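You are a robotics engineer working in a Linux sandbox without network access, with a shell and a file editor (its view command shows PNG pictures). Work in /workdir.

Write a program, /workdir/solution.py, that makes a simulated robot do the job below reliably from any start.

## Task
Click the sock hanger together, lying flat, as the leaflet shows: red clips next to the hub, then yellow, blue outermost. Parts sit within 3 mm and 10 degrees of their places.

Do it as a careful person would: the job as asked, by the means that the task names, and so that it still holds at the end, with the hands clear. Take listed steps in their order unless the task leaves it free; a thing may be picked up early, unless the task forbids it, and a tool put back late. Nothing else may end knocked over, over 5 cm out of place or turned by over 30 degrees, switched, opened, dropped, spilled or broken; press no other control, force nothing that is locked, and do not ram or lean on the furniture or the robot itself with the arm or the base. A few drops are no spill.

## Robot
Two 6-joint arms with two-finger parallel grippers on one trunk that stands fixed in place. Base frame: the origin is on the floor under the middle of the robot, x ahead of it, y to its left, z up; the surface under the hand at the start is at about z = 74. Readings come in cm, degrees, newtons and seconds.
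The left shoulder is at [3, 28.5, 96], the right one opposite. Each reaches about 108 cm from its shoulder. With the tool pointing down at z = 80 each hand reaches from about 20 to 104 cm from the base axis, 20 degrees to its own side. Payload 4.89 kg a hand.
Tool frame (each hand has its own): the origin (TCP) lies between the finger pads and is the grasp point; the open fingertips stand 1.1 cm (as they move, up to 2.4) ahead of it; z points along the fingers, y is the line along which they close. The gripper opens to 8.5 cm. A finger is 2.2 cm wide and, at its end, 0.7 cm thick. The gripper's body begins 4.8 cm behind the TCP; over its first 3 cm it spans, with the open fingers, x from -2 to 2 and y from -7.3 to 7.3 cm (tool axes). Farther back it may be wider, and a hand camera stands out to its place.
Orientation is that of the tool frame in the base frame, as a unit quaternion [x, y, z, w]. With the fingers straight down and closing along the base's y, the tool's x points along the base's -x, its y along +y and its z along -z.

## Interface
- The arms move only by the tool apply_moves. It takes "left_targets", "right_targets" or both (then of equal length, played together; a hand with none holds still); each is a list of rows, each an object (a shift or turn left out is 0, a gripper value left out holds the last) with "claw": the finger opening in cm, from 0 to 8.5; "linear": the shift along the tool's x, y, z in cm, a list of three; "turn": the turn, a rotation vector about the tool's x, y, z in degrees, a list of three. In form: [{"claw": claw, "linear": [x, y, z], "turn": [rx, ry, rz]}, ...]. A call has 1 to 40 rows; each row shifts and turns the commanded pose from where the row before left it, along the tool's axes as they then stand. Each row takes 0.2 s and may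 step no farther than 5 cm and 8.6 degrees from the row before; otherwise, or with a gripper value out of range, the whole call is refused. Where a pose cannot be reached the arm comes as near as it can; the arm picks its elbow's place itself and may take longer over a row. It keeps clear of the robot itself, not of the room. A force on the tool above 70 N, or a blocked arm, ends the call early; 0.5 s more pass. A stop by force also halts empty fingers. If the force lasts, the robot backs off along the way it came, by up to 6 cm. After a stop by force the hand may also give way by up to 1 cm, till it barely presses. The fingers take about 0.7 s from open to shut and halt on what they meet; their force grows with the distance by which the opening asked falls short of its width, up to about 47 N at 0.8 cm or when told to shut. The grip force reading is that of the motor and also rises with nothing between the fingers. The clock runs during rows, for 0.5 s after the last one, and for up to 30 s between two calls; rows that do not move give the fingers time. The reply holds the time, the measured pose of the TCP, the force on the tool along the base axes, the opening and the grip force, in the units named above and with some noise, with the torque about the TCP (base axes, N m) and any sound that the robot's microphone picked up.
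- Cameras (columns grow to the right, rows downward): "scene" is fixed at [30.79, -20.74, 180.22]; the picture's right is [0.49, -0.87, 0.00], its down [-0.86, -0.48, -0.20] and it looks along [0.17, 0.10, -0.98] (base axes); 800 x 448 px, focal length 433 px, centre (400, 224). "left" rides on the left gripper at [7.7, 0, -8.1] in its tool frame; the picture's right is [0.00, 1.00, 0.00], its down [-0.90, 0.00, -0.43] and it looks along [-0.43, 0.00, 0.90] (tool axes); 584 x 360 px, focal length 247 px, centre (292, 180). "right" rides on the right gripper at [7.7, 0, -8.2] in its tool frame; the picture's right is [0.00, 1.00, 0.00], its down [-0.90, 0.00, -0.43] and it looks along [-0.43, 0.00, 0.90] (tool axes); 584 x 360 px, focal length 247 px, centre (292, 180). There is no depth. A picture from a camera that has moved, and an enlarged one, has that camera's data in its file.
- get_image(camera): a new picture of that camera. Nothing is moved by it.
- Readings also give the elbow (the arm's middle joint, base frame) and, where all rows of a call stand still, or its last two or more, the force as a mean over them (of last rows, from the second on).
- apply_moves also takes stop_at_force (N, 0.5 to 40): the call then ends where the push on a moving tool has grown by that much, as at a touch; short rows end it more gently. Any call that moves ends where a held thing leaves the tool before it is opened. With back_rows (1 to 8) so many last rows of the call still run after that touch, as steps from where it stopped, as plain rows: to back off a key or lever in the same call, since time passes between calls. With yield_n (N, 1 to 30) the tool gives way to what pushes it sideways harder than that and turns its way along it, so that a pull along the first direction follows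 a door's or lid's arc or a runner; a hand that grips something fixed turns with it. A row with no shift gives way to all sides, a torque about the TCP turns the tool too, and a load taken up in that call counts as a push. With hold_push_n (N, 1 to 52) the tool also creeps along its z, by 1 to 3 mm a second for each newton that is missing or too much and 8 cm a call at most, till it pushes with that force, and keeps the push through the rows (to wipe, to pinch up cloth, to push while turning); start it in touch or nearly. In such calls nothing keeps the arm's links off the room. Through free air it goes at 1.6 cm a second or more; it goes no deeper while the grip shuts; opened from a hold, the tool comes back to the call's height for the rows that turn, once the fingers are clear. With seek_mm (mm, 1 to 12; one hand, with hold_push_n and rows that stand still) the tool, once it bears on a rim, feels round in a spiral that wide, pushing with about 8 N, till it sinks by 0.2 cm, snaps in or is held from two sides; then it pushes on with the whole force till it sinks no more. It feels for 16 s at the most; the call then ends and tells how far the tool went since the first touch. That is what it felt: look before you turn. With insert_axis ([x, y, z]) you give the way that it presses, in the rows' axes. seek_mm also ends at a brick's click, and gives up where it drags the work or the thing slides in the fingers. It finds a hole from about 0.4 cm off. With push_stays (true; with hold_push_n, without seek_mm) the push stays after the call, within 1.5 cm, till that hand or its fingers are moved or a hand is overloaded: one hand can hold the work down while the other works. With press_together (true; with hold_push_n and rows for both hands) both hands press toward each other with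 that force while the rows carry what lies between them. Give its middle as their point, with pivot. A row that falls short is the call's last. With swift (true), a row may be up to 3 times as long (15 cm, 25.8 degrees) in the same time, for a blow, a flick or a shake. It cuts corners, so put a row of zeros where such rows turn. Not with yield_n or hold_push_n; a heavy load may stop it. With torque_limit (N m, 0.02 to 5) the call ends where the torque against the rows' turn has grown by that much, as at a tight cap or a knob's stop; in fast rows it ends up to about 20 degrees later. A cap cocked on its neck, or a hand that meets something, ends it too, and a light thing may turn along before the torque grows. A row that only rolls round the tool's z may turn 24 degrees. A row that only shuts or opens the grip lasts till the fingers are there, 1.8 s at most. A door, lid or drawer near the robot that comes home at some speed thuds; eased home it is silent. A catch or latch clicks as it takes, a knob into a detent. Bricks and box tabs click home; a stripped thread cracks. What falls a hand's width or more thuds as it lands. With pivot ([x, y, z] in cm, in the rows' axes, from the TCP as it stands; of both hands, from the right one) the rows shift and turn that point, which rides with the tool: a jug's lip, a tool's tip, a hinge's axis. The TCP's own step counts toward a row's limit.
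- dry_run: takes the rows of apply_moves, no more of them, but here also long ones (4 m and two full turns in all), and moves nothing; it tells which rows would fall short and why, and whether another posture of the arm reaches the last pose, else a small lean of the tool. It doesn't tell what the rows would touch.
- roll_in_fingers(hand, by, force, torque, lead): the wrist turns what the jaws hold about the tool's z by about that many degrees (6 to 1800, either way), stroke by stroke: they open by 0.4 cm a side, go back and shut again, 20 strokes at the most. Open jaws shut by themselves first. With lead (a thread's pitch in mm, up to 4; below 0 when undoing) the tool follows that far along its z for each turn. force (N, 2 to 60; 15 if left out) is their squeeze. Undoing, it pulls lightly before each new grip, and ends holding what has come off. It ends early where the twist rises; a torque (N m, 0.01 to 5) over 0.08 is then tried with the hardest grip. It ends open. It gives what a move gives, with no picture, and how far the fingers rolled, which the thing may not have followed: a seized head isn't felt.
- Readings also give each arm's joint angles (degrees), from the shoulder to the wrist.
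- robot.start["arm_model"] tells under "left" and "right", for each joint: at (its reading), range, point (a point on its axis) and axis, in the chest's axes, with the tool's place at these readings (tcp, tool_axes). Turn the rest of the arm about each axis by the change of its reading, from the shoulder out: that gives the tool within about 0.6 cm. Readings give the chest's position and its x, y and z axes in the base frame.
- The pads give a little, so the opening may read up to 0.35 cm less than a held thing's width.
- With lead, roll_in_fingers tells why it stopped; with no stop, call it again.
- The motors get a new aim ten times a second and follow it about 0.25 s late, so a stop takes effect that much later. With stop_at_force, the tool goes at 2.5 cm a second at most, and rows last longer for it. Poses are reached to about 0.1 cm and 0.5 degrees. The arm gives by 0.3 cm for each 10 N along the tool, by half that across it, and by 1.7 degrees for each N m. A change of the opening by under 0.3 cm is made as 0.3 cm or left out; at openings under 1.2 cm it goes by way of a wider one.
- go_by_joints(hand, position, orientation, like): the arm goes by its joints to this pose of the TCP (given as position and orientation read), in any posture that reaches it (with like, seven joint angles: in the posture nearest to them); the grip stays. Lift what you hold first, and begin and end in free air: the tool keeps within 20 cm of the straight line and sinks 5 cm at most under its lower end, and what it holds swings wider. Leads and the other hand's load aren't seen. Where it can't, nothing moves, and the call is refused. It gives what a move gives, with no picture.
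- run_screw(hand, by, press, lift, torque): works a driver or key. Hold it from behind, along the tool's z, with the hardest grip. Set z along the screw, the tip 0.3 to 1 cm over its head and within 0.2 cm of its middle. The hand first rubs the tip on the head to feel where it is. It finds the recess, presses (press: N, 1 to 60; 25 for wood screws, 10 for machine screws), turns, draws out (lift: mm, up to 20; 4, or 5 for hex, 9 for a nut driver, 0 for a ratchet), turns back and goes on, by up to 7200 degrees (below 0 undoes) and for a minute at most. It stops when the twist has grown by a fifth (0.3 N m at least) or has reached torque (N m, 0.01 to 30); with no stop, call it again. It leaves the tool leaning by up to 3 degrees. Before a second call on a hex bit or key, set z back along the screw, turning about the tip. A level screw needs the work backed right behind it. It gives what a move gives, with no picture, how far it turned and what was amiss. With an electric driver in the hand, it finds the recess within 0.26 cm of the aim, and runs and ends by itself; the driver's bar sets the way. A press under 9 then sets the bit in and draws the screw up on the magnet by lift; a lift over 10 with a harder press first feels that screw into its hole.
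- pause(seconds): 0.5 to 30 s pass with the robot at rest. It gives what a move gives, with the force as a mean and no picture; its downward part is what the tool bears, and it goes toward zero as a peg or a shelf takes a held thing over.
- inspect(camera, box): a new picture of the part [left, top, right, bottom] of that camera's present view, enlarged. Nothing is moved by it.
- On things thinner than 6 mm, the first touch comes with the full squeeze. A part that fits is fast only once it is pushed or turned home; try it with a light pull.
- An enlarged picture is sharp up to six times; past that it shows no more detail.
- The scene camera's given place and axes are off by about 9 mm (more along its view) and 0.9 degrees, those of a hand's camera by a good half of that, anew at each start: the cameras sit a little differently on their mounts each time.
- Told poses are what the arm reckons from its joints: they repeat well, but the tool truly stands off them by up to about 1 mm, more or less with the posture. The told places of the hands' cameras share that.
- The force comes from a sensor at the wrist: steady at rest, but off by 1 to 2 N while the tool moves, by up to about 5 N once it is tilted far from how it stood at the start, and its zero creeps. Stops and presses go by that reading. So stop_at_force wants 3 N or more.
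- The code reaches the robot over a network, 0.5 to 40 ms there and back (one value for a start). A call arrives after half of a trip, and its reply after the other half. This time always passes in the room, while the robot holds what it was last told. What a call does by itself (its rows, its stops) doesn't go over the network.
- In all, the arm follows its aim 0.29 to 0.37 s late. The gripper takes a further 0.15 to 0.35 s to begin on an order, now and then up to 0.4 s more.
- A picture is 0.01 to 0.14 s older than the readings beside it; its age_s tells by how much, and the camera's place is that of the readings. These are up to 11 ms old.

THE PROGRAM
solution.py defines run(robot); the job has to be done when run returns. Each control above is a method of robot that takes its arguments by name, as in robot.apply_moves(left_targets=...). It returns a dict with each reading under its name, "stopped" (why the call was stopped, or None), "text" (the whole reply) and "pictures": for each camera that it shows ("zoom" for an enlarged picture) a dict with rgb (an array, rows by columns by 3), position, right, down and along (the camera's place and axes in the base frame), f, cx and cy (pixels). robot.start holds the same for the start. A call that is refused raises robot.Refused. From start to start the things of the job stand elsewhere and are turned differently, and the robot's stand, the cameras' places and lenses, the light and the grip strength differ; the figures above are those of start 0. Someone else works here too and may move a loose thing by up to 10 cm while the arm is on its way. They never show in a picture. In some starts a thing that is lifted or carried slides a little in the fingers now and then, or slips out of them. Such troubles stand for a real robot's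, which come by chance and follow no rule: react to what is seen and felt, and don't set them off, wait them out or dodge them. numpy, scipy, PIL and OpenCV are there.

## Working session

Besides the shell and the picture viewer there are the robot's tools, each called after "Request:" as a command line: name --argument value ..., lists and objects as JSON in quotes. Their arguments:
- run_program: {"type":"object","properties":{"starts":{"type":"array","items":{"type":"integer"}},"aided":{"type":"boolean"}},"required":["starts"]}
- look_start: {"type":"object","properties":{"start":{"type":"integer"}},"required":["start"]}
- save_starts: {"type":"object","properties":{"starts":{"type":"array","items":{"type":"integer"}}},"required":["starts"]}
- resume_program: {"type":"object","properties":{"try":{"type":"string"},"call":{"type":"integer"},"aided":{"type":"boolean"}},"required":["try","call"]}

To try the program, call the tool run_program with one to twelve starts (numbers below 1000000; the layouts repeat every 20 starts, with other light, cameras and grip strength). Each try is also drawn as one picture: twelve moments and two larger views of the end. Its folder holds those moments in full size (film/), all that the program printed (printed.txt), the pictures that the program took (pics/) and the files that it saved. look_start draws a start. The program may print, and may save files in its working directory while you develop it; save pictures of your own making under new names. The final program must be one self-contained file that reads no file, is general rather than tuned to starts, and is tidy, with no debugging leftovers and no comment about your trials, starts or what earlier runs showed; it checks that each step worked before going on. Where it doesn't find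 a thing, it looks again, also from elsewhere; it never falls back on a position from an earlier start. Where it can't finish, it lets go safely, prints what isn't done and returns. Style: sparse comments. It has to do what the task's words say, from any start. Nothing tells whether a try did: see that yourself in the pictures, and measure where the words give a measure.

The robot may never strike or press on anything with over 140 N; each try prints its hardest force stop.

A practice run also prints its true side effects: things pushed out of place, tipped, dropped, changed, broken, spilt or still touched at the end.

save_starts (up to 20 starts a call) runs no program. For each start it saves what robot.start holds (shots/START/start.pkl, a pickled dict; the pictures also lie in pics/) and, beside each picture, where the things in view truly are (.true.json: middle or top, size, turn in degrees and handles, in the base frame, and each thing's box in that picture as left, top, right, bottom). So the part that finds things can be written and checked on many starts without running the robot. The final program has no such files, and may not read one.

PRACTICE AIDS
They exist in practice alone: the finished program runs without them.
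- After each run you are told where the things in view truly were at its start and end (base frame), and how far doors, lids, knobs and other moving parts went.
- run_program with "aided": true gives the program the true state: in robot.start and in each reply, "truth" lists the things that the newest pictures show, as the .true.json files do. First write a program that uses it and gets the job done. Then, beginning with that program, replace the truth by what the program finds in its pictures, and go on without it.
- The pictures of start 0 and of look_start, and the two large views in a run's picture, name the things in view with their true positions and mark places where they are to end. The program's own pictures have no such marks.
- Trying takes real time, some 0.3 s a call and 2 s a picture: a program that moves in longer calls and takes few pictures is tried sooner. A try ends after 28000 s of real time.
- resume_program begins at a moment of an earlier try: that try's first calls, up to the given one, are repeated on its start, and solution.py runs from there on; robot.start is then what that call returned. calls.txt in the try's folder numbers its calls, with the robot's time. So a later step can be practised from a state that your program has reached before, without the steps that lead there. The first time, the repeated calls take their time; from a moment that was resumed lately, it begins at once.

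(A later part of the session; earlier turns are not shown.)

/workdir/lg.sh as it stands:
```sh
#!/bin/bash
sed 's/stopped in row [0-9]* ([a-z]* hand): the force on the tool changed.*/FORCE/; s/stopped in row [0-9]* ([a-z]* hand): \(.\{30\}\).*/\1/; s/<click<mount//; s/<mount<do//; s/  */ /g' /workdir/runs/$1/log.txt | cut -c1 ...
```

```bash
cd /workdir; W=150 ./lg.sh 024_start15 | sed -n '/SABOTAGE dropped blue clip of the left/,$p' | grep -v "clip score 0.[0-6]" | grep -v "let_go<pick\|move<pick<click\|travel<" | head -90; grep -c "did not click" runs/*/printed.txt | grep -v ":0"
```

```text
SABOTAGE dropped blue clip of the left arm at 0.60
 t617 r let_go<keep_hold<thread [45.79 -0.91 80.94] yaw 6 miss [0. 0. 0.] F [-0.6 -0.2 -0.1] w 2.92 
 t619 r move<let_go<keep_hold [45.8 -0.9 86.92] yaw 6 miss [ 0.01 0.01 -0.02] F [0. 0. 0.4] w 2.92 
>>> Trying again: the blue clip of the left arm slipped out
 ov379 recognise clip score 0.90 n 230 moved [-0.13 -0.15 -0.24 | -0.6 -1.1 3.7] at [43.35 -4.6 74.06] yaw -116.3 tilt 1.2
 ov381 measure clip score 1.00 n 246 moved [-0.04 0.07 0.00 | 0.0 -0.0 -0.1] at [43.43 -4.59 74. ] yaw -116.4 tilt 0.0
 t630 r feel<pick<click [40.39 -3.11 76.82] yaw -26 miss [ 0.01 -0.03 0. ] F [-0.4 0. 0.7] w 3.24 
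 t632 r grip<pick<click [40.39 -3.11 76.82] yaw -26 miss [ 0.01 -0.03 0. ] F [-0.3 -0.1 0.7] w 1.8 
 ov382 pick held clip score 0.96 n 199 moved [0.00 0.01 0.02 | 0.2 0.1 0.1]
 t635 r move<carry<thread [45.58 19.87 80.01] yaw 7 miss [ 0.04 -0.01 0.02] F [-0.5 -0.3 0.1] w 1.8 
 ov383 thread held clip score 0.99 n 199 moved [-0.00 -0.01 0.01 | 0.0 0.0 0.1]
 ov384 thread left arm score 0.80 n 132 moved [0.01 0.04 0.00 | -0.0 -0.1 -0.1] at [47.03 1.49 74. ] yaw -83.2 tilt 0.1
 t637 r move<thread<thread [41.12 14.87 80.03] yaw 7 miss [-0.07 -0.04 0.04] F [-0.4 0. 0.3] w 1.8 
 t641 r feel<thread<thread [41.21 14.93 76.93] yaw 7 miss [0.04 0.03 0.45] F [-0.5 -0.4 1.9] w 1.8 FORCE
 THREAD True above seat [-0.02 0.04 0.17 | 0.7 0.2 0.1]
 t643 r let_go [41.21 14.93 76.93] yaw 7 miss [0. 0. 0.] F [-0.3 -0.3 0.8] w 2.77 
 t645 r move<let_go<click [41.18 14.85 82.89] yaw 7 miss [-0.03 -0.08 -0.04] F [-0.5 -0.8 -0.2] w 2.77 
 ov385 on_seat clip score 0.98 n 235 moved [-0.02 -0.02 0.18 | 1.2 -0.7 0.1] at [44.55 15.31 74.17] yaw -83.1 tilt 1.4
 ov386 on_seat left arm score 1.00 n 57 moved [-0.02 -0.00 -0.00 | -0.0 -0.1 0.2] at [47.02 1.51 74. ] yaw -83.0 tilt 0.1
 CHECK blue clip of the left arm True
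 t650 r feel [44.47 15.29 77.8 ] yaw 7 miss [-0.01 -0.05 0.36] F [-0.5 -0.3 1.5] w 0.0 FORCE
 t651 r press [44.47 15.29 77.8 ] yaw 7 miss [0. 0. 0.25] F [-1.4 -1.1 5.1] w 0.0 
 t652 r press [44.47 15.29 77.79] yaw 7 miss [0. 0. 0.49] F [-2.9 -3. 12. ] w 0.0 
 t653 r press [44.46 15.3 77.79] yaw 7 miss [-0.01 0.01 0.74] F [-4.1 -4.2 16.4] w 0.0 
 t654 r press [44.46 15.3 77.78] yaw 7 miss [-0.01 0.01 0.98] F [-5.6 -6. 22.9] w 0.0 
 t654 r press [44.46 15.32 77.78] yaw 7 miss [-0.01 0.03 1.23] F [-6.8 -6.3 27.6] w 0.0 
 t655 r press [44.46 15.33 77.77] yaw 7 miss [-0.01 0.04 1.47] F [-8.4 -8. 34.1] w 0.0 
 t656 r press [44.46 15.33 77.77] yaw 7 miss [-0.01 0.04 1.72] F [-9.3 -9.6 38.7] w 0.0 
 t657 r press [44.46 15.34 77.77] yaw 7 miss [-0.01 0.05 1.97] F [-11.1 -11.2 45. ] w 0.0 
 t658 r press [44.47 15.36 77.74] yaw 7 miss [0. 0.07 2.19] F [-12.2 -12.6 49.8] w 0.0 
 t659 r press [44.46 15.35 77.74] yaw 7 miss [-0.01 0.06 2.44] F [-13.8 -12.2 56.1] w 0.0 
 t661 r move [44.47 15.35 82.69] yaw 7 miss [-0.01 0.01 -0.05] F [-0.4 -0.4 0.2] w 0.0 
 t663 r grip [44.47 15.35 82.69] yaw 7 miss [-0. 0. -0.03] F [-0.5 0. 0.4] w 6.05 
 ov387 on_seat clip score 1.00 n 212 moved [-0.05 0.05 0.19 | 1.9 -0.2 0.2] at [44.56 15.36 74.19] yaw -82.8 tilt 1.9
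 ov388 on_seat left arm score 0.96 n 113 moved [-0.04 0.03 0.00 | -0.0 -0.0 0.1] at [47.05 1.56 74. ] yaw -82.9 tilt 0.0
 CHECK blue clip of the left arm True
>>> Trying again: the blue clip of the left arm did not click
 ov389 measure clip score 0.70 n 212 moved [-0.02 -0.29 -0.01 | 0.0 0.0 -0.5] at [44.27 15.35 74.46] yaw -83.3 tilt 0.0
 ov390 measure clip score 0.87 n 201 moved [-0.01 -0.06 0.01 | -0.1 -0.0 -0.2] at [44.5 15.36 73.98] yaw -83.0 tilt 0.1
 ov391 measure clip score 0.96 n 212 moved [-0.01 -0.11 -0.01 | -0.0 -0.1 -0.1] at [44.45 15.36 74.17] yaw -82.9 tilt 1.9
 t680 l feel<pick<click [44.03 15.33 77.17] yaw 7 miss [ 0.07 0.03 -0.02] F [0.2 0.5 0.3] w 3.2 
 t682 l grip<pick<click [44.03 15.33 77.18] yaw 7 miss [ 0.07 0.03 -0.01] F [-0.2 0.4 0.4] w 1.8 
 ov392 pick held clip score 0.89 n 160 moved [-0.03 -0.04 -0.01 | 0.3 0.0 -0.6]
 t685 l move<carry<thread [46.09 20.01 80.16] yaw 7 miss [ 0.03 0.03 -0.04] F [-0.2 0.2 0.7] w 1.8 
 ov393 thread held clip score 0.97 n 156 moved [-0.00 0.10 -0.28 | 6.0 -0.5 0.3]
 ov394 thread left arm score 0.87 n 121 moved [-0.06 -0.18 0.00 | -0.1 0.0 -0.3] at [46.87 1.59 74. ] yaw -83.2 tilt 0.1
 t687 l move<thread<thread [44.34 15.41 80.13] yaw 7 miss [ 0.01 0.07 -0.06] F [-0.4 0.1 0.2] w 1.8 
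 t691 l feel<thread<thread [44.41 15.38 77.48] yaw 7 miss [0.08 0.02 0.5 ] F [-0.1 0.9 1. ] w 1.8 FORCE
 THREAD True above seat [-0.03 0.09 0.20 | -0.0 0.0 0.1]
 t692 l press [44.42 15.38 77.46] yaw 7 miss [0.01 0. 0.23] F [-1.6 1.3 9. ] w 1.8 
 t692 l press [44.44 15.38 77.45] yaw 7 miss [0.03 0. 0.47] F [-3.2 2. 15.1] w 1.8 
 t693 l press [44.45 15.38 77.45] yaw 7 miss [0.04 0. 0.72] F [-4.6 2.6 20.5] w 1.8 
 t694 l press [44.4 15.41 77.36] yaw 7 miss [-0.01 0.03 0.88] F [-6.6 2.8 26.2] w 1.8 ['heard: snap']
 t696 l let_go [44.41 15.41 77.36] yaw 7 miss [0.01 0. 0. ] F [-0.1 0.1 0.1] w 2.77 
 t698 l move<let_go<click [44.46 15.4 82.45] yaw 7 miss [ 0.06 -0.01 -0.91] F [-0.2 0.1 -0.6] w 2.77 
 ov395 on_seat clip score 0.99 n 203 moved [-0.06 0.14 0.08 | 0.9 -0.1 -0.0] at [44.54 15.48 74.05] yaw -83.2 tilt 0.9
 ov396 on_seat left arm score 1.00 n 96 moved [-0.05 0.07 0.00 | 0.0 0.0 -0.3] at [46.94 1.65 73.97] yaw -83.5 tilt 0.0
 CHECK blue clip of the left arm True
MOUNTED blue clip of the left arm real 1060
>>> The hanger is clicked together.
runs/014_start6/printed.txt:1
runs/016_start15/printed.txt:1
runs/016_start19/printed.txt:3
runs/016_start6/printed.txt:1
runs/024_start15/printed.txt:1
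```

```bash
cd /workdir; cat mk.sh; wc -l dev/*.py; cat dev/ed.py
```

```text
#!/bin/bash
cd /workdir
if [ "$1" = final ]; then cat dev/a_geom.py dev/b_vis.py dev/c_hand.py dev/d_job.py > solution.py
else cat dev/a_geom.py dev/b_vis.py dev/c_hand.py dev/d_job.py dev/dbg.py $@ > solution.py; fi
python3 -m py_compile solution.py && wc -l solution.py
   246 dev/a_geom.py
    18 dev/arms.py
   256 dev/b_vis.py
    39 dev/base.py
    26 dev/bias.py
    72 dev/bundle.py
   138 dev/c_hand.py
     8 dev/cam.py
   599 dev/d_job.py
    67 dev/dbg.py
    23 dev/e1.py
    42 dev/e2.py
    22 dev/e3.py
    28 dev/e4.py
    71 dev/e5.py
     8 dev/e6.py
     3 dev/e7.py
     5 dev/ed.py
     8 dev/mont.py
    18 dev/odd.py
    27 dev/off.py
    45 dev/refine.py
    11 dev/resume.py
    43 dev/sab.py
    16 dev/t_col.py
    25 dev/t_plan.py
    24 dev/t_spot.py
    10 dev/tr.py
   161 dev/vis0.py
    18 dev/yawtab.py
  2077 total
def sub(f,a,b,n=1):
    s=open(f).read(); assert s.count(a)==n,(f,a,s.count(a)); open(f,'w').write(s.replace(a,b))
def block(f,start,end,new):
    s=open(f).read(); i=s.index(start); j=s.index(end,i); open(f,'w').write(s[:i]+new+s[j:])
A,B,C,D,G=['/workdir/dev/%s.py'%n for n in('a_geom','b_vis','c_hand','d_job','dbg')]
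```

```bash
cd /workdir; cat dev/d_job.py
```

```text
# ---------------------------------------------------------------- the job

TABLE = 74.0
TRAY_FLOOR = 0.5
HOVER = 3.2
HARDEST_PRESS = 52
# Ways to take a part: x, y, height of the fingertips, yaw, width. The first is close enough to the eye to press with.
GRIPS = {
    'hub': [(0, 0, 0.6, 90, 5.4), (0, -2.2, 0.6, 90, 4.0)],
    'right arm': [(1.3, 0, 0.6, 0, 2.2), (7.25, 0.7, 0.62, 0, 0.76), (11.75, 0.7, 0.62, 0, 0.76)],
    'left arm': [(-1.3, 0, 0.6, 0, 2.2), (-7.25, 0.7, 0.62, 0, 0.76), (-11.75, 0.7, 0.62, 0, 0.76)],
    'hook': [(0, 0.5, 0.6, 90, 2.3), (0, 3.0, 0.3, 90, 1.0), (2.45, 7.2, 0.3, 90, 0.9)],
    'cover': [(0, 0, 0.25, 90, 5.4)],
    'clip': [(0, -0.5, 0.6, 90, 1.8), (0, -3.4, 0.4, 90, 1.8), (0, -3.07, 0.3, 0, 7.87)],
}
# For a part that has rolled over: its roll about its length, the roll from which it falls onto the next face,
# and its grip: the point for the fingertips, yaw, width.
ROLLED = {
    'right arm': [(-90, -45, (7.3, -0.7, 0.23), 0, 0.46), (-180, -110, (7.3, -0.26, 0.9), 0, 2.7)],
    'left arm': [(-90, -45, (-7.3, -0.7, 0.23), 0, 0.46), (-180, -110, (-7.3, -0.26, 0.9), 0, 2.7)],
    'clip': [(-90, -45, (0.3, -3, 0.58), 90, 1.18), (90, 45, (-0.3, -3, 0.58), 90, 1.18),
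             (-180, -110, (0, -3.07, 0.9), 0, 7.87)],
}
CLIP_COLOURS = ('red', 'yellow', 'blue')
HAND_CORNERS = np.array([(x, y, z) for x, w, z in ((-3, 7.5, -4.5), (3, 7.5, -4.5), (11, 3, -6)) for y in (-w, w)])


    """This attempt came to nothing; the step may be tried anew."""


class Failed(Exception):
    pass


class Part:
    def __init__(self, name, kind, colour, base=None, seat=(0, 0, 0)):
        self.name, self.kind, self.colour, self.base = name, kind, colour, base
        self.shape, self.seat = SHAPES[kind], frame(seat)
        self.place = base.place @ self.seat if base else self.seat
        self.along, self.across = 'xy' if 'arm' in kind else 'yx'
        self.lift = 2 + 0.37 * self.shape.radius  # carried so high, it catches on nothing if it droops in the fingers
        self.pose, self.lost, self.mounted, self.misses = None, True, base is None, 0

    def target(self):
        return self.base.pose @ self.seat

    def outline(self, near=None, within=4.5):
        points = self.shape.point[::3]
        return points if near is None else points[norm((points - near)[:, :2], axis=1) < within]

    def fallen(self, flat):
        """Poses in which a fall may have left it: leaning, on its side or on its back."""
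        slope = 0.7 / self.shape.radius / DEG
        for roll in (0, -20, 20, *(way[0] for way in ROLLED.get(self.kind, ()))):
            for pitch in (0, -slope, slope):
                pose = flat @ about(self.shape.middle, spin(self.across, pitch) @ spin(self.along, roll))
                yield raised(pose, flat[2, 3] - at(pose, self.shape.corners)[:, 2].min())

    def rolled(self):
        """The entry of ROLLED for the way it lies, or None if it is right side up."""
        return max([None, *ROLLED.get(self.kind, ())],
                   key=lambda way: (self.pose @ spin(self.along, -way[0] if way else 0))[2, 2])

    def grips(self):
        if not self.rolled():
            return [(tool_at((x, y, z + tip(width)), yaw), width) for x, y, z, yaw, width in GRIPS[self.kind]]
        roll, _, point, yaw, width = self.rolled()
        turn = spin(self.along, roll)
        return [(inv(turn) @ tool_at(at(turn, point) + tip(width) * UP, yaw), width)]


def tool_for(pose, held):
    """Where the tool goes to bring a held part to this pose; it leans only if it must."""
    tool = pose @ inv(held)
    if tilt_of(tool @ DOWN) < 2.5:
        tool = upright(tool)
    return frame(pose[:3, 3] - at(tool, held[:3, 3])) @ tool


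class Job:
    def __init__(self, robot):
        self.hands = [Hand(robot, name, TABLE) for name in ('left', 'right')]
        self.hub = hub = Part('hub', 'hub', 'white')
        arms = {k: Part(name, name, 'teal', hub, (2.1 * k, 0, 0)) for k, name in ((1, 'right arm'), (-1, 'left arm'))}
        self.parts = [hub, *arms.values(), Part('hook', 'hook', 'teal', hub, (0, 2.4, 0)),
                      Part('cover', 'cover', 'white', hub, (0, 0, 1.44))]
        self.parts += [Part(f'{colour} clip of the {arm.name}', 'clip', colour, arm, (x * k, -0.8, 0))
                       for colour, x in zip(CLIP_COLOURS, (5, 9.5, 14)) for k, arm in arms.items()]
        self.bare = np.zeros(GRID.shape[:2], np.uint8)
        self.leaflet = np.zeros(GRID.shape[:2])

    def do(self):
        self.survey()
        first, second = sorted(self.hands, key=lambda hand: norm(hand.base - self.hub.pose[:3, 3]))
        self.persist(self.calibrate, first)
        self.persist(self.make_room, [first])
        self.persist(self.calibrate, second)
        self.survey()
        for part in self.parts[1:]:
            self.persist(self.mount, part)

    def persist(self, step, *args):
        for attempt in range(1, 24):
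            try:
                return step(*args)
            except Again as trouble:
                print('Trying again:', trouble)
                last = trouble
            if attempt % 6 == 0:
                self.survey()
        raise Failed(last)

    def use(self, hand):
        for other in self.hands:
            if other is not hand:
                other.park()
        return hand

    def nearest_hand(self, pose):
        return min(self.hands, key=lambda hand: norm(hand.base - pose[:3, 3]))

    def others(self, *parts):
        return [(p.shape, p.pose) for p in self.parts if p not in parts and not p.lost]

    def hanger(self):
        return [p for p in self.parts if p.mounted]

    def place(self, part, pose):
        """Notes where a part is; what is clicked to it goes along."""
        for other in self.hanger() if part.mounted else [part]:
            other.pose, other.lost = pose @ inv(part.place) @ other.place, False

    def forget(self, part):
        for other in self.hanger() if part.mounted else [part]:
            other.lost, other.misses = True, 0

    def lose(self, part, why):
        self.forget(part)
        return Again(f'the {part.name} {why}')

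    # ------------------------------------------------------------ finding

    def survey(self):
        """Finds the loose parts, the bare table and the leaflet anew."""
        for part in self.parts:
            part.lost = part.lost or not part.mounted
        wood = edges = np.zeros(GRID.shape[:2], bool)
        for hand in self.hands:
            for x in (42, 66):
                self.use(hand).travel(tool_at((x, 22 * hand.side, hand.table + 34)), 8.5)
                view = hand.look()
                warm, sharp = view.wood(hand.table)
                wood, edges = wood | warm, edges | sharp
                self.recognise(hand, view, self.parts, False)
        self.find(self.hub)

        hub = self.hub.pose[:2, 3]
        covered = (norm(GRID - hub, axis=2) < 6.5) | (self.bare > 0) & (distances(1 - stamp(self.others())) < 2.5)
        _, blots, stats, _ = cv2.connectedComponentsWithStats((~wood | edges).astype(np.uint8))
        bare = (blots == 0) | (stats[blots, cv2.CC_STAT_AREA] < 5 / CELL ** 2) | covered
        _, patches = cv2.connectedComponents(cv2.morphologyEx(bare.astype(np.uint8), cv2.MORPH_OPEN, square(11)))
        self.bare = (patches == read_map(patches, hub)).astype(np.uint8)

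        # The leaflet leans back from where the bare table ends behind the hub.
        behind = np.maximum.accumulate((self.bare == 0) & (GRID[..., 0] > hub[0]), axis=0)
        behind &= (self.bare[np.searchsorted(GRID[:, 0, 0], hub[0])] > 0) & (np.abs(GRID[..., 1] - hub[1]) < 25)
        self.leaflet = 2 * distances(behind)

    def recognise(self, hand, view, parts, thorough):
        """Looks for lost parts in a wide view and confirms each in an enlarged one."""
        for part in parts:
            if not part.lost:
                continue
            shape, colour = part.shape, part.colour
            if part.mounted and len(self.hanger()) > 1:
                shape, colour = joined([(p.shape, p.place) for p in self.hanger()]), 'teal'
            alike = [(p.shape, p.pose) for p in self.parts[1:] if not p.lost and p.colour == colour]
            ignore = (cv2.dilate(stamp(alike), square(5)) > 0) | (self.leaflet > 3)
            matches = []
            for merit, guess in view.spot(shape, colour, hand.table + 0.3, ignore):
                if likeliest(matches).score > 0.84 or merit < 0.14 and not thorough:
                    break
                if view.shows(at(guess, shape.corners)).mean() < 0.7:
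                    continue
                close = hand.look(at(guess, shape.corners))
                yaws = range(0, 360, 10) if shape is SHAPES['hub'] else (0, -4, 4, 180, 176, 184)
                match = close.find(shape, guess, 1.5, yaws, LOOSE)
                if match.score < 0.88 and thorough and not part.mounted:
                    match = match.unless(likeliest(close.find(shape, pose, 1.5, yaws, LOOSE) for pose in part.fallen(guess)))
                known = any(norm(at(match.pose, shape.middle) - at(pose, other.middle)) < 1.5 for other, pose in alike)
                if self.credible(hand, close, part, match) and not known and not self.mirrored(close, part, match):
                    matches.append(match)
            if matches:
                self.place(part, self.settled(hand, part, likeliest(matches).pose))

    def credible(self, hand, view, part, match):
        if match.score < 0.7 and match.evidence < 6 or match.count < 40 or abs(match.pose[2, 3] - hand.table) > 4.5:
            return False
        if part.kind != 'clip':
            return True
        rgb = view.colour_at(part.shape, match.pose)
        return rgb is None or max(CLIP_COLOURS, key=lambda colour: tint(rgb, colour)) == part.colour

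    def mirrored(self, view, part, match):
        """Whether what was taken for one arm looks more like the other."""
        if 'arm' not in part.kind:
            return False
        twin = SHAPES['left arm' if part.kind == 'right arm' else 'right arm']
        return view.find(twin, match.pose @ frame(part.shape.middle - twin.middle), spread=LOOSE).evidence > match.evidence

    def settled(self, hand, part, pose):
        if part.mounted:
            return levelled(pose, hand.table + part.place[2, 3])
        if tilt_of(pose) * DEG * part.shape.radius < 0.2:
            return levelled(pose, pose[2, 3])
        # One view tells distance poorly, so a part that is not flat is slid along the line of sight onto its support.
        low = min(at(pose, part.shape.corners), key=lambda corner: corner[2])
        height = low[2] - hand.table
        height -= TRAY_FLOOR * (height > 0.35 and not read_map(self.bare, low))
        sight = at(pose, part.shape.middle) - (hand.pose @ hand.mount)[:3, 3]
        return frame(-sight * height / sight[2]) @ pose if abs(height) < 0.65 else pose

    def find(self, part):
        if not part.lost or self.search(part):
            return
        for other in self.parts:
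            if not other.mounted:
                self.forget(other)
        if not self.search(part):
            raise Failed(f'the {part.name} is nowhere to be seen')

    def search(self, part):
        places = [] if part.pose is None else [(*at(part.pose, part.shape.middle)[:2] + shift, height)
                                                for shift, height in (((-3, 0), 16), ((-6, 0), 34))]
        places += [(x, y, 34) for y in (0, 30, -30) for x in (46, 64)]
        for x, y, height in places:
            hand = self.use(self.nearest_hand(frame((x, y, 0))))
            hand.travel(tool_at((x, y, hand.table + height)), 8.5)
            self.recognise(hand, hand.look(), [part], True)
            if not part.lost:
                return True
        return False

    def measure(self, hand, part):
        view, others = hand.look(at(part.pose, part.outline())), self.others(part)
        match = likeliest(view.find(part.shape, levelled(part.pose, hand.table + z), 1.4, blockers=others)
                          for z in ([part.place[2, 3]] if part.mounted else [TRAY_FLOOR, 0]))
        if match.score < 0.9 and not part.mounted:
            match = match.unless(view.find(part.shape, part.pose, 1.4, spread=LOOSE, blockers=others))
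        if not self.credible(hand, view, part, match):
            raise self.lose(part, 'is not where it was')
        self.place(part, self.settled(hand, part, match.pose))

    def room(self, pieces):
        """For each cell, the distance to these pieces or to the end of the bare table."""
        return distances(self.bare & (1 - stamp(pieces)))

    def near_leaflet(self, hand, tools, points):
        points = np.concatenate([at(tool, np.r_[points, HAND_CORNERS]) for tool in tools])
        return (read_map(self.leaflet, points + (1.5, 0, 0)) > np.maximum(points[:, 2] - hand.table, 0.5)).any()

    # ------------------------------------------------------------ getting ready

    def calibrate(self, hand):
        """Finds how the camera sits, from views all round the hub and a touch of the table."""
        hub, seen = self.hub, []
        self.find(hub)
        self.use(hand)
        for yaw, ahead, height in ((0, 3, 12.5), (-70, 5, 7.5), (70, 5, 7.5), (0, 0, 7.5)):
            hand.travel(tool_at(hub.pose[:3, 3] + at(frame(yaw=yaw), (ahead, 0, height)), yaw), 8.5)
            view = hand.look(at(hub.pose, hub.shape.corners * 1.6))
            match = likeliest(view.find(hub.shape, frame(depth * view.pose[:3, 2]) @ hub.pose, 2.2, (0, -4, 4), LEVEL)
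                              for depth in range(-3, 4))
            if match.score < 0.6:
                raise self.lose(hub, 'is not where it was')
            cover = inv(match.info + 0.01 * np.eye(6)) + np.diag([0.02] * 3 + [0.001] * 3) ** 2
            seen.append((view.told, inv(view.pose) @ match.pose, np.linalg.cholesky(inv(cover)).T))

        def hub_pose(x):
            return levelled(hub.pose, hand.table) @ frame((x[6], x[7], 0), x[8])

        def errors(x):
            return np.concatenate([x[:6] / (1, 1, 1, 0.02, 0.02, 0.02)] +
                                  [weight @ gap(inv(told @ nudge(x[:6]) @ part) @ hub_pose(x)) for told, part, weight in seen])

        result = least_squares(errors, np.zeros(9))
        if np.abs(result.fun).max() > 8:
            raise self.lose(hub, 'did not lie still')

        spots = GRID[self.room(self.others()) > 3.5]
        spot = spots[norm(spots - hub.pose[:2, 3] + (7, 0), axis=1).argmin()]
        touch = tool_at((*spot, hand.table + tip(0)))
        hand.travel(raised(touch, 2), 0)
        touched = hand.feel(raised(touch, -2), 4)
        rise = hand.pose[2, 3] - touch[2, 3]
        hand.move(raised(touch, 5))
        if not touched:
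            raise Again('the table was not felt')
        hand.fix = inv(hand.mount) @ frame((0, 0, -rise)) @ hand.mount @ nudge(result.x[:6])
        self.place(hub, raised(hub_pose(result.x), rise))
< truncated lines 302-316 >
...ts)), now[None, :3, 3], yaw_of(now), to_come)[0]
        if present > 0:
            return
        room = self.room(self.others(*self.hanger()))
        shifts = np.array([(x, y, 0) for x in range(-20, 21) for y in range(-16, 17)], float)
        options = []
        for yaw in range(-130, -49, 5):
            merit = np.minimum(margin(room, now[:3, 3] + shifts, yaw), 2) - 0.05 * norm(shifts, axis=1)
            options.append((merit.max() - 0.005 * abs(wrap(yaw - yaw_of(now))), yaw, merit.argmax()))
        _, yaw, k = max(options)
        if margin(room, now[None, :3, 3] + shifts[k], yaw)[0] < present + 0.5:
            return
        handle = [p for p in self.hanger() if p.kind in ('hub', 'right arm', 'cover')][-1]
        hand = self.use(min(hands, key=lambda h: norm(h.base - now[:3, 3])))
        goal = frame(now[:3, 3] + shifts[k], yaw) @ handle.place
        held, _ = self.pick(hand, handle, goal)
        self.put_down(hand, handle, held, goal)
        self.measure(hand, handle)

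    # ------------------------------------------------------------ handling

    def fingers_fit(self, part, tool, width):
        tips = [(x, k * (width / 2 + y), tip(width)) for x in np.linspace(-1.1, 1.1, 5) for y in (0.1, 0.8, 1.45) for k in (1, -1)]
        return not any(blocked(at(inv(pose) @ tool, tips), at(inv(pose), tool[:3, 3] + 100 * UP), shape.solids, 0.05).any()
                       for shape, pose in self.others(part))

    def choose_grip(self, hand, part, goal):
        options = []
        for turn in range(0, 180, 30) if part.kind == 'cover' and not part.mounted else [0]:
            for rank, (way, width) in enumerate(part.grips()):
                for grip in (way, way @ spin('z', 180)):
                    start = part.pose @ frame(yaw=turn) @ grip
                    end = start if part.rolled() else goal @ grip
                    a, b = hand.roll(start), hand.roll(end)
                    cost = (300 * rank + 0.3 * (abs(a) + abs(b)) + 0.5 * abs(a - b) + 200 * (not hand.reaches(end))
                            + 2000 * (not self.fingers_fit(part, start, width)))
                    if hand.reaches(start):
                        options.append((cost, turn, grip, width, rank))
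        if not options:
            raise Failed(f'the {part.name} is out of reach')
        options.sort(key=lambda option: option[0])
        return options[part.misses % len(options)][1:]

    def pick(self, hand, part, goal):
        """Grips a part; gives its pose in the hand, and whether the grip is one to press with."""
        turn, grip, width, rank = self.choose_grip(hand, part, goal)
        part.pose = part.pose @ frame(yaw=turn)
        hand.travel(upright(raised(part.pose @ grip, 6)), min(8.5, width + 1.4))
        self.measure(hand, part)
        if part.misses >= max(4, 2 * len(part.grips())):
            self.draw_clear(hand, part)
            raise self.lose(part, 'had to be drawn clear')
        tool = part.pose @ grip
        hand.move(tool @ frame((0, 0, -1.9)))
        hand.feel(tool, 6)
        if norm(hand.pose[:3, 3] - tool[:3, 3]) < 0.35:
            hand.grip(0)
            view = hand.look(at(part.pose, part.outline(grip[:3, 3])))
            match = view.find_held(part.shape, inv(view.tool) @ part.pose, FLAT)
            if -0.35 < hand.width - width < 0.17 and match.score > 0.65:
                hand.holding, part.misses = (part, hand.width), 0
                return inv(view.tool) @ match.pose, rank == 0
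        self.let_go(hand, width)
        self.measure(hand, part)
        part.misses += 1
        raise Again(f'the fingers did not get the {part.name}')

    def draw_clear(self, hand, part):
        """Slides a part away from its neighbours and the trays' rims, with a light push on its top."""
        body = at(part.pose, part.shape.corners)
        ground = self.bare if body[:, 2].min() < hand.table + TRAY_FLOOR / 2 else 1 - self.bare
        free = ground & (1 - stamp(self.others(part)))
        room = np.minimum(distances(free) - distances(1 - free), 3)
        shifts = [at(frame(yaw=yaw), (length, 0, 0)) for length in (1.5, 3) for yaw in range(0, 360, 20)]
        shift = max(shifts, key=lambda shift: read_map(room, at(part.pose, part.outline()) + shift).mean())
        tool = tool_at((*at(part.pose, part.shape.middle)[:2], body[:, 2].max() + tip(0)), yaw_of(hand.aim @ DOWN))
        hand.move(raised(tool, 1), claw=0)
        if hand.feel(raised(tool, -2), 4):
            hand.play(hand.between(hand.aim, frame(shift) @ hand.aim, np.linspace(0, 1, 12)), hold_push_n=4)
        hand.aim = hand.pose
        hand.move(raised(hand.aim, 6))

    def let_go(self, hand, width):
        hand.aim, hand.holding = hand.pose, None
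        hand.play([hand.aim] * 2, min(8.5, width + 1))
        hand.move(hand.aim @ frame((0, 0, -1.5)), upright(raised(hand.aim, 6)))

    def keep_hold(self, hand, held):
        part, width = hand.holding
        if abs(hand.width - width) > 0.35 or 'left the tool' in str(hand.reply['stopped']):
            self.place(part, levelled(hand.pose @ held, hand.table))
            self.let_go(hand, width)
            raise self.lose(part, 'slipped out')

    def carry(self, hand, held, goal, lift):
        part = hand.holding[0]
        start = raised(hand.aim, lift)
        over = raised(goal, max(0, start[2, 3] - goal[2, 3]))
        ways = [[start, *(frame((-back, 0, 0)) @ T for T in (start, over) if back), over, goal] for back in (0, 4, 8, 12)]
        hand.move(*min(ways, key=lambda way: self.near_leaflet(hand, hand.path(way), at(held, part.shape.corners))))
        self.keep_hold(hand, held)

    def put_down(self, hand, part, held, pose):
        lift = 0.5 if part.mounted else part.lift
        self.carry(hand, held, raised(tool_for(pose, held), lift), lift)
        hand.feel(raised(hand.aim, -lift - 1.5), 4)
        self.keep_hold(hand, held)
        self.place(part, self.settled(hand, part, hand.pose @ held))
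        self.let_go(hand, hand.width)

    def put_aside(self, hand, part, held):
        """Lays a held part on bare table. One that had rolled over is tipped back toward its bottom."""
        roll = part.rolled()[1] if part.rolled() else 0
        rest = spin(part.along, roll)
        if (rest @ inv(held))[2, 0] < -0.7:  # the camera would be underneath
            rest = inv(rest)
        gripper = at(rest @ inv(held), np.concatenate(gripper_shape(hand.width + 1.4).outlines))
        body = np.r_[at(rest, part.shape.point[::3]), part.shape.point[::3], gripper]
        lowest = body[:, 2].min()
        body = body[body[:, 2] < lowest + 6]
        planned = [] if roll else [(p.shape, self.hub.pose @ p.place) for p in self.parts]
        room = self.room(self.others(part) + planned)
        places = np.c_[GRID[::6, ::6].reshape(-1, 2), np.full(GRID[::6, ::6, 0].size, hand.table - lowest)]
        places = places[(read_map(room, places) > 1) & (hand.spare_reach(places + 8 * UP) > 4)
                        & (places[:, 0] < self.hub.pose[0, 3] + 10)]
        nearness = -0.02 * (norm(places - hand.pose[:3, 3], axis=1) + norm(places - part.target()[:3, 3], axis=1))
        options = []
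        for yaw in range(0, 360, 15):
            merit = np.minimum(read_map(room, places[:, None] + at(frame(yaw=yaw), body)).min(1), 2) + nearness
            pose = frame(places[merit.argmax()], yaw) @ rest
            tool = pose @ inv(held)
            if hand.reaches(tool):
                # The wrist keeps clear of the table and the leaflet when the tool leans sideways.
                forward = abs((frame(yaw=-hand.heading(tool[:3, 3])) @ tool)[0, 2])
                risk = forward + self.near_leaflet(hand, [tool], at(held, part.shape.corners))
                options.append((merit.max() - 6 * risk - 0.003 * abs(wrap(yaw - yaw_of(part.target()))), pose))
        self.put_down(hand, part, held, max(options, key=lambda option: option[0])[1])

    # ------------------------------------------------------------ clicking

    def mount(self, part):
        hand = self.click(part)
        seated = self.on_seat(hand, part)
        if part.mounted and not seated:
            self.forget(self.hub)
            self.find(self.hub)
            hand = self.use(self.nearest_hand(part.pose))
            hand.travel(tool_at(part.pose[:3, 3] + 8 * UP), 6)
            seated = self.on_seat(hand, part)
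        if not seated:
            part.mounted = False
            self.forget(self.hub)
            raise self.lose(part, 'is not on its seat')
        if not part.mounted:
            raise Again(f'the {part.name} did not click')

    def click(self, part):
        """Fetches a part and presses it onto its stud; gives the hand that did it."""
        self.find(self.hub)
        self.find(part)
        self.make_room(self.hands, part)
        here, there = part.pose[:3, 3] + 8 * UP, part.target()[:3, 3] + 6 * UP
        hand = self.use(min(self.hands, key=lambda h: norm(here - h.base) + 100 * (h.spare_reach(here) < 0)
                            + 50 * (h.spare_reach(there) < 0)))
        held, firm = self.pick(hand, part, part.target())
        snaps = hand.snaps
        usable = not part.rolled() and hand.width < 7 and hand.reaches(tool_for(part.target(), held))
        if not (usable and self.thread(hand, part, held)):
            self.put_aside(hand, part, held)
            raise self.lose(part, 'needs another grip')
        if 'arm' in part.kind:
            self.straighten(hand, part, held)
        if firm:
            self.press(hand, snaps)
        self.let_go(hand, hand.holding[1])
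        if hand.snaps == snaps and self.on_seat(hand, part):
            tool = part.pose @ tool_at((0, 0, part.shape.corners[:, 2].max() + tip(0)), GRIPS[part.kind][0][3])
            tool = min(upright(tool), upright(tool) @ spin('z', 180), key=lambda T: abs(hand.roll(T)))
            hand.travel(raised(tool, 1.2), 0)
            hand.feel(raised(tool, -0.3), 6)
            self.press(hand, snaps)
            hand.move(raised(tool, 5))
            hand.grip(6)
        part.mounted = hand.snaps > snaps
        return hand

    def vantage(self, hand, part, held):
        """A pose above the seat from which the camera sees much of it past the held part."""
        base, target = part.base, part.target()
        above = raised(tool_for(target, held), HOVER - part.seat[2, 3] / 2)
        options = []
        for ahead in (0, 2.5, 5):
            for side in (0, -2.2, 2.2, -4.4, 4.4):
                tool = frame(upright(above)[:3, :3] @ (-ahead, side, 0)) @ above
                blockers = self.others(part, base) + [(part.shape, tool @ held)]
                points = hand.preview(tool).edges(base.shape, base.pose, blockers)[0]
                seen = (norm((points - part.seat[:3, 3])[:, :2], axis=1) < 3.6).sum()
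                risky = not hand.reaches(tool) or self.near_leaflet(hand, [tool], at(held, part.shape.corners))
                options.append((seen * (1 - 0.04 * np.hypot(ahead, side)) - 1000 * risky, tool))
        return max(options, key=lambda option: option[0])[1]

    def thread(self, hand, part, held):
        """Sets the held part on its stud; says whether it went on. Keeps its pose in the hand up to date."""
        base = part.base
        for offset in (0, -0.13, 0.13):
            self.carry(hand, held, self.vantage(hand, part, held), 2 if offset else part.lift)
            view = hand.look(np.r_[at(base.pose, base.outline(part.seat[:3, 3])),
                                   at(hand.pose @ held, part.outline(inv(held)[:3, 3]))])
            mine = view.find_held(part.shape, held)
            if mine.score < 0.65:
                hand.play([hand.aim])
                self.keep_hold(hand, held)
                return False
            held[:] = inv(view.tool) @ mine.pose
            match = view.find(base.shape, base.pose, 1.4, blockers=self.others(part, base) + [(part.shape, mine.pose)])
            if match.score < 0.6:
                self.put_down(hand, part, held, part.pose)
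                raise self.lose(self.hub, 'is not where it was')
            self.place(base, self.settled(hand, base, match.pose))

            tool = tool_for(part.target(), held) @ frame((offset, 0, 0))
            if tilt_of(tool @ DOWN) > 20:
                return False
            hand.move(raised(tool, hand.aim[2, 3] - tool[2, 3]))
            self.keep_hold(hand, held)
            hand.feel(raised(hand.aim, tool[2, 3] - 0.3 - hand.aim[2, 3]), 6)
            self.keep_hold(hand, held)
            if hand.pose[2, 3] - tool[2, 3] < 0.35:
                return True
        return False

    def straighten(self, hand, part, held):
        """Eases a threaded arm and turns it in line with the hub, since the click fixes whatever angle it has."""
        hub, snaps = self.hub, hand.snaps
        for _ in range(4):
            view = hand.look(at(hub.pose, hub.shape.corners))
            mine = view.tool @ held
            match = view.find(hub.shape, hub.pose, 0.4, blockers=self.others(part, hub) + [(part.shape, mine)])
            off = wrap(yaw_of(match.pose) - yaw_of(mine))
            if hand.snaps > snaps or match.score < 0.7 or not 0.35 < abs(off) < 5:
                return
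            eased = raised(hand.aim, 0.4)
            hand.play([eased] * 2 + [about(mine[:3, 3], frame(yaw=0.8 * off)) @ eased] * 2)
            hand.feel(raised(hand.aim, -0.9), 6)

    def press(self, hand, snaps):
        for _ in range(14):
            if hand.snaps > snaps or hand.force[2] > HARDEST_PRESS:
                break
            if hand.play([raised(hand.aim, -0.25)])['stopped']:
                break

    def on_seat(self, hand, part):
        base, part.pose = part.base, part.target()
        view = hand.look(at(part.pose, np.r_[part.outline(0, 7), (4, 4, 0) * np.c_[rect(-1, 1, -1, 1), np.zeros(4)]]))
        mine = view.find(part.shape, part.pose, spread=LOOSE, blockers=self.others(part))
        if mine.score < 0.55:
            return False
        part.pose = mine.pose
        match = view.find(base.shape, base.pose, blockers=self.others(base))
        if match.score > 0.55:
            self.place(base, self.settled(hand, base, match.pose))
        elif not part.mounted:
            return False
        off = gap(inv(part.target()) @ mine.pose)
        return norm(off[:3]) < 0.3 and norm(off[3:5] if part.kind == 'cover' else off[3:]) < 8 * DEG

    def clear(self):
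        for hand in self.hands:
            if hand.holding:
                hand.feel(raised(hand.aim, hand.table + tip(hand.width) - hand.aim[2, 3]), 4)
                self.let_go(hand, hand.width)
            hand.park()


def run(robot):
    job = Job(robot)
    try:
        job.do()
    except (Failed, robot.Refused) as trouble:
        print('Stopped:', trouble)
    job.clear()
    missing = [part.name for part in job.parts if not part.mounted]
    print('Not clicked on: ' + ', '.join(missing) if missing else 'The hanger is clicked together.')
```

```bash
cd /workdir; sed -n 296,320p dev/d_job.py; cat dev/c_hand.py
```

```text
        rise = hand.pose[2, 3] - touch[2, 3]
        hand.move(raised(touch, 5))
        if not touched:
            raise Again('the table was not felt')
        hand.fix = inv(hand.mount) @ frame((0, 0, -rise)) @ hand.mount @ nudge(result.x[:6])
        self.place(hub, raised(hub_pose(result.x), rise))
        hand.table += rise

    def make_room(self, hands, *next_parts):
        """Shifts the hanger if the parts still to come have no room or a seat is out of reach."""
        self.find(self.hub)
        now = self.hub.pose
        to_come = [p for p in self.parts if not p.mounted]
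        seats = [(self.nearest_hand(p.pose), p.place[:3, 3] + 7 * UP) for p in to_come if not p.lost]

        def margin(room, places, yaw, parts=self.parts):
            body = places[:, None] + np.concatenate([at(frame(yaw=yaw) @ p.place, p.shape.corners) for p in parts])
            margins = [read_map(room, body).min(1) - 0.4, read_map(room, body + (3.5, 0, 0)).min(1) - 0.4]
            return np.min(margins + [hand.spare_reach(places + at(frame(yaw=yaw), p)) - 2 for hand, p in seats], axis=0)

        present = margin(self.room(self.others(*self.hanger(), *next_parts)), now[None, :3, 3], yaw_of(now), to_come)[0]
        if present > 0:
            return
        room = self.room(self.others(*self.hanger()))
        shifts = np.array([(x, y, 0) for x in range(-20, 21) for y in range(-16, 17)], float)
# ---------------------------------------------------------------- moving

def tool_at(p, yaw=0.0):
    return frame(p, yaw) @ DOWN


def upright(tool):
    return tool_at(tool[:3, 3], yaw_of(tool @ DOWN))


class Hand:
    def __init__(self, robot, name, table):
        self.robot, self.name, self.table = robot, name, table
        self.fix, self.snaps, self.holding = np.eye(4), 0, None
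        self.read(robot.start)
        self.aim = self.pose
        self.first = View(robot.start['pictures'][name], self.fix)
        self.mount = inv(self.pose) @ self.first.told

        model = robot.start['arm_model'][name]
        points, axes = np.array([*model['point'], model['tcp']]), np.array(model['axis'])
        in_plane = points - np.outer(points @ axes[1], axes[1])
        self.base = points[0] + robot.start['chest position']
        self.side = np.sign(self.base[1])
        self.offset = (points[-1] - points[0]) @ axes[1]
        self.span = norm(in_plane[3] - in_plane[1]) + norm(in_plane[4] - in_plane[3])
        self.wrist = norm((in_plane[-1] - in_plane[4])[:2]), (in_plane[4] - in_plane[-1])[2]
        self.roll_limit = min(np.abs(model['range'][-1])) - 8

    def read(self, reply):
        self.reply = reply
        quat = reply[self.name + '_orientation']
        self.pose = frame(reply[self.name + '_position'], rot=Rotation.from_quat(quat).as_matrix())
        self.width = reply[self.name + '_gripper_width']
        self.force = np.array(reply[self.name + '_wrist_force'])
        self.snaps += any(line.startswith('heard') and ('snap' in line or 'click' in line)
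                          for line in reply['text'].splitlines())
        return reply

    def heading(self, p):
        d = p[:2] - self.base[:2]
        return (np.arctan2(d[1], d[0]) - np.arcsin(np.clip(self.offset / norm(d), -1, 1))) / DEG

    def roll(self, pose):
        """The last joint's turn from the middle of its range, with the tool pointing down."""
        return wrap(yaw_of(pose @ DOWN) - self.heading(pose[:3, 3]))

    def spare_reach(self, p):
        d = np.asarray(p) - self.base
        out = np.sqrt(np.maximum(d[..., 0] ** 2 + d[..., 1] ** 2 - self.offset ** 2, 0)) - self.wrist[0]
        return 0.98 * self.span - np.hypot(out, d[..., 2] + self.wrist[1])

    def reaches(self, pose):
        return self.spare_reach(pose[:3, 3]) > 0 and abs(self.roll(pose)) < self.roll_limit

    def between(self, a, b, shares):
        """Poses on the way from a to b, turning the way round that the last joint allows."""
        turn = self.roll(b) - self.roll(a) + self.heading(b[:3, 3]) - self.heading(a[:3, 3])
        lean_a, lean_b = gap(inv(upright(a)) @ a), gap(inv(upright(b)) @ b)
        return [tool_at(a[:3, 3] + t * (b[:3, 3] - a[:3, 3]), yaw_of(a @ DOWN) + t * turn)
                @ nudge(lean_a + t * (lean_b - lean_a)) for t in shares]

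    def path(self, goals):
        poses = [self.aim]
        for goal in goals:
            marks = self.between(poses[-1], goal, np.linspace(0, 1, 5))
            moves = np.array([gap(inv(a) @ b) for a, b in zip(marks, marks[1:])])
            rows = max(norm(moves[:, :3], axis=1).sum() / 3.5, norm(moves[:, 3:], axis=1).sum() / (6.5 * DEG))
            t = np.linspace(0, 1, int(np.ceil(rows - 0.02)) + 2)[1:]
            poses += self.between(poses[-1], goal, t - 0.25 * np.sin(2 * np.pi * t) / (2 * np.pi))
        return poses[1:]

    def play(self, poses, claw=None, **options):
        for first in range(0, len(poses), 40):
            rows, aim = [], self.aim
            for pose in poses[first:first + 40]:
                d = gap(inv(aim) @ pose)
                rows.append({'linear': d[:3].tolist(), 'turn': (d[3:] / DEG).tolist()})
                if claw is not None:
                    rows[-1]['claw'] = float(claw)
                aim = pose
            reply = self.read(self.robot.apply_moves(**{self.name + '_targets': rows}, **options))
            self.aim = self.pose if reply['stopped'] else aim
            if reply['stopped']:
                break
        return reply

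    def move(self, *goals, claw=None):
        """Moves through free air and comes to rest; says whether it got there."""
        reply = self.play(self.path(goals) + [goals[-1]] * 2, claw)
        miss = gap(inv(self.aim) @ self.pose)
        there = norm(miss[:3]) < 0.5 and norm(miss[3:]) < 2 * DEG
        self.aim = self.aim @ nudge(miss * (0.3 if there else 1))
        return there and not reply['stopped']

    def travel(self, goal, claw=None):
        """Goes up first and comes down last."""
        z = max(self.aim[2, 3], goal[2, 3], self.table + 7.5)
        legs = [raised(T, z - T[2, 3]) for T in (self.aim, goal) if z > T[2, 3] + 0.3]
        return self.move(*legs, goal, claw=claw)

    def feel(self, goal, newtons):
        """Moves slowly until it is there or meets this force; says whether something stopped it."""
        n = int(np.ceil(norm(goal[:3, 3] - self.aim[:3, 3]) / 0.25 + 0.01))
        poses = self.between(self.aim, goal, np.linspace(0, 1, n + 1)[1:])
        return bool(self.play(poses, stop_at_force=newtons)['stopped'])

    def grip(self, width):
        self.play([self.aim] * 3, width)

    def park(self):
        home = tool_at((45, 50 * self.side, self.table + 32))
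        if norm(home[:3, 3] - self.aim[:3, 3]) > 2:
            self.travel(home)

    def preview(self, tool):
        """The view that the camera would have from this pose of the tool."""
        view = copy.copy(self.first)
        view.pose, view.blockers = tool @ self.mount @ self.fix, [(gripper_shape(self.width), tool)]
        return view

    def look(self, points=None):
        """A picture from this hand's camera, enlarged to the given points."""
        if points is None:
            picture = self.robot.get_image(camera=self.name)['pictures'][self.name]
        else:
            size = np.array(self.first.rgb.shape[1::-1])
            u = np.clip(self.preview(self.pose).project(points), 0, size)
            half = size / 2 * np.clip(((np.ptp(u, axis=0) + 16) / size).max(), 1 / 6, 1)
            middle = np.clip((u.min(0) + u.max(0)) / 2, half, size - half)
            box = [round(v) for v in (*(middle - half), *(middle + half))]
            picture = self.robot.inspect(camera=self.name, box=box)['pictures']['zoom']
        view = View(picture, self.fix)
        view.tool = view.told @ inv(self.mount)
        view.blockers.append((gripper_shape(self.width), view.tool))
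        return view
```

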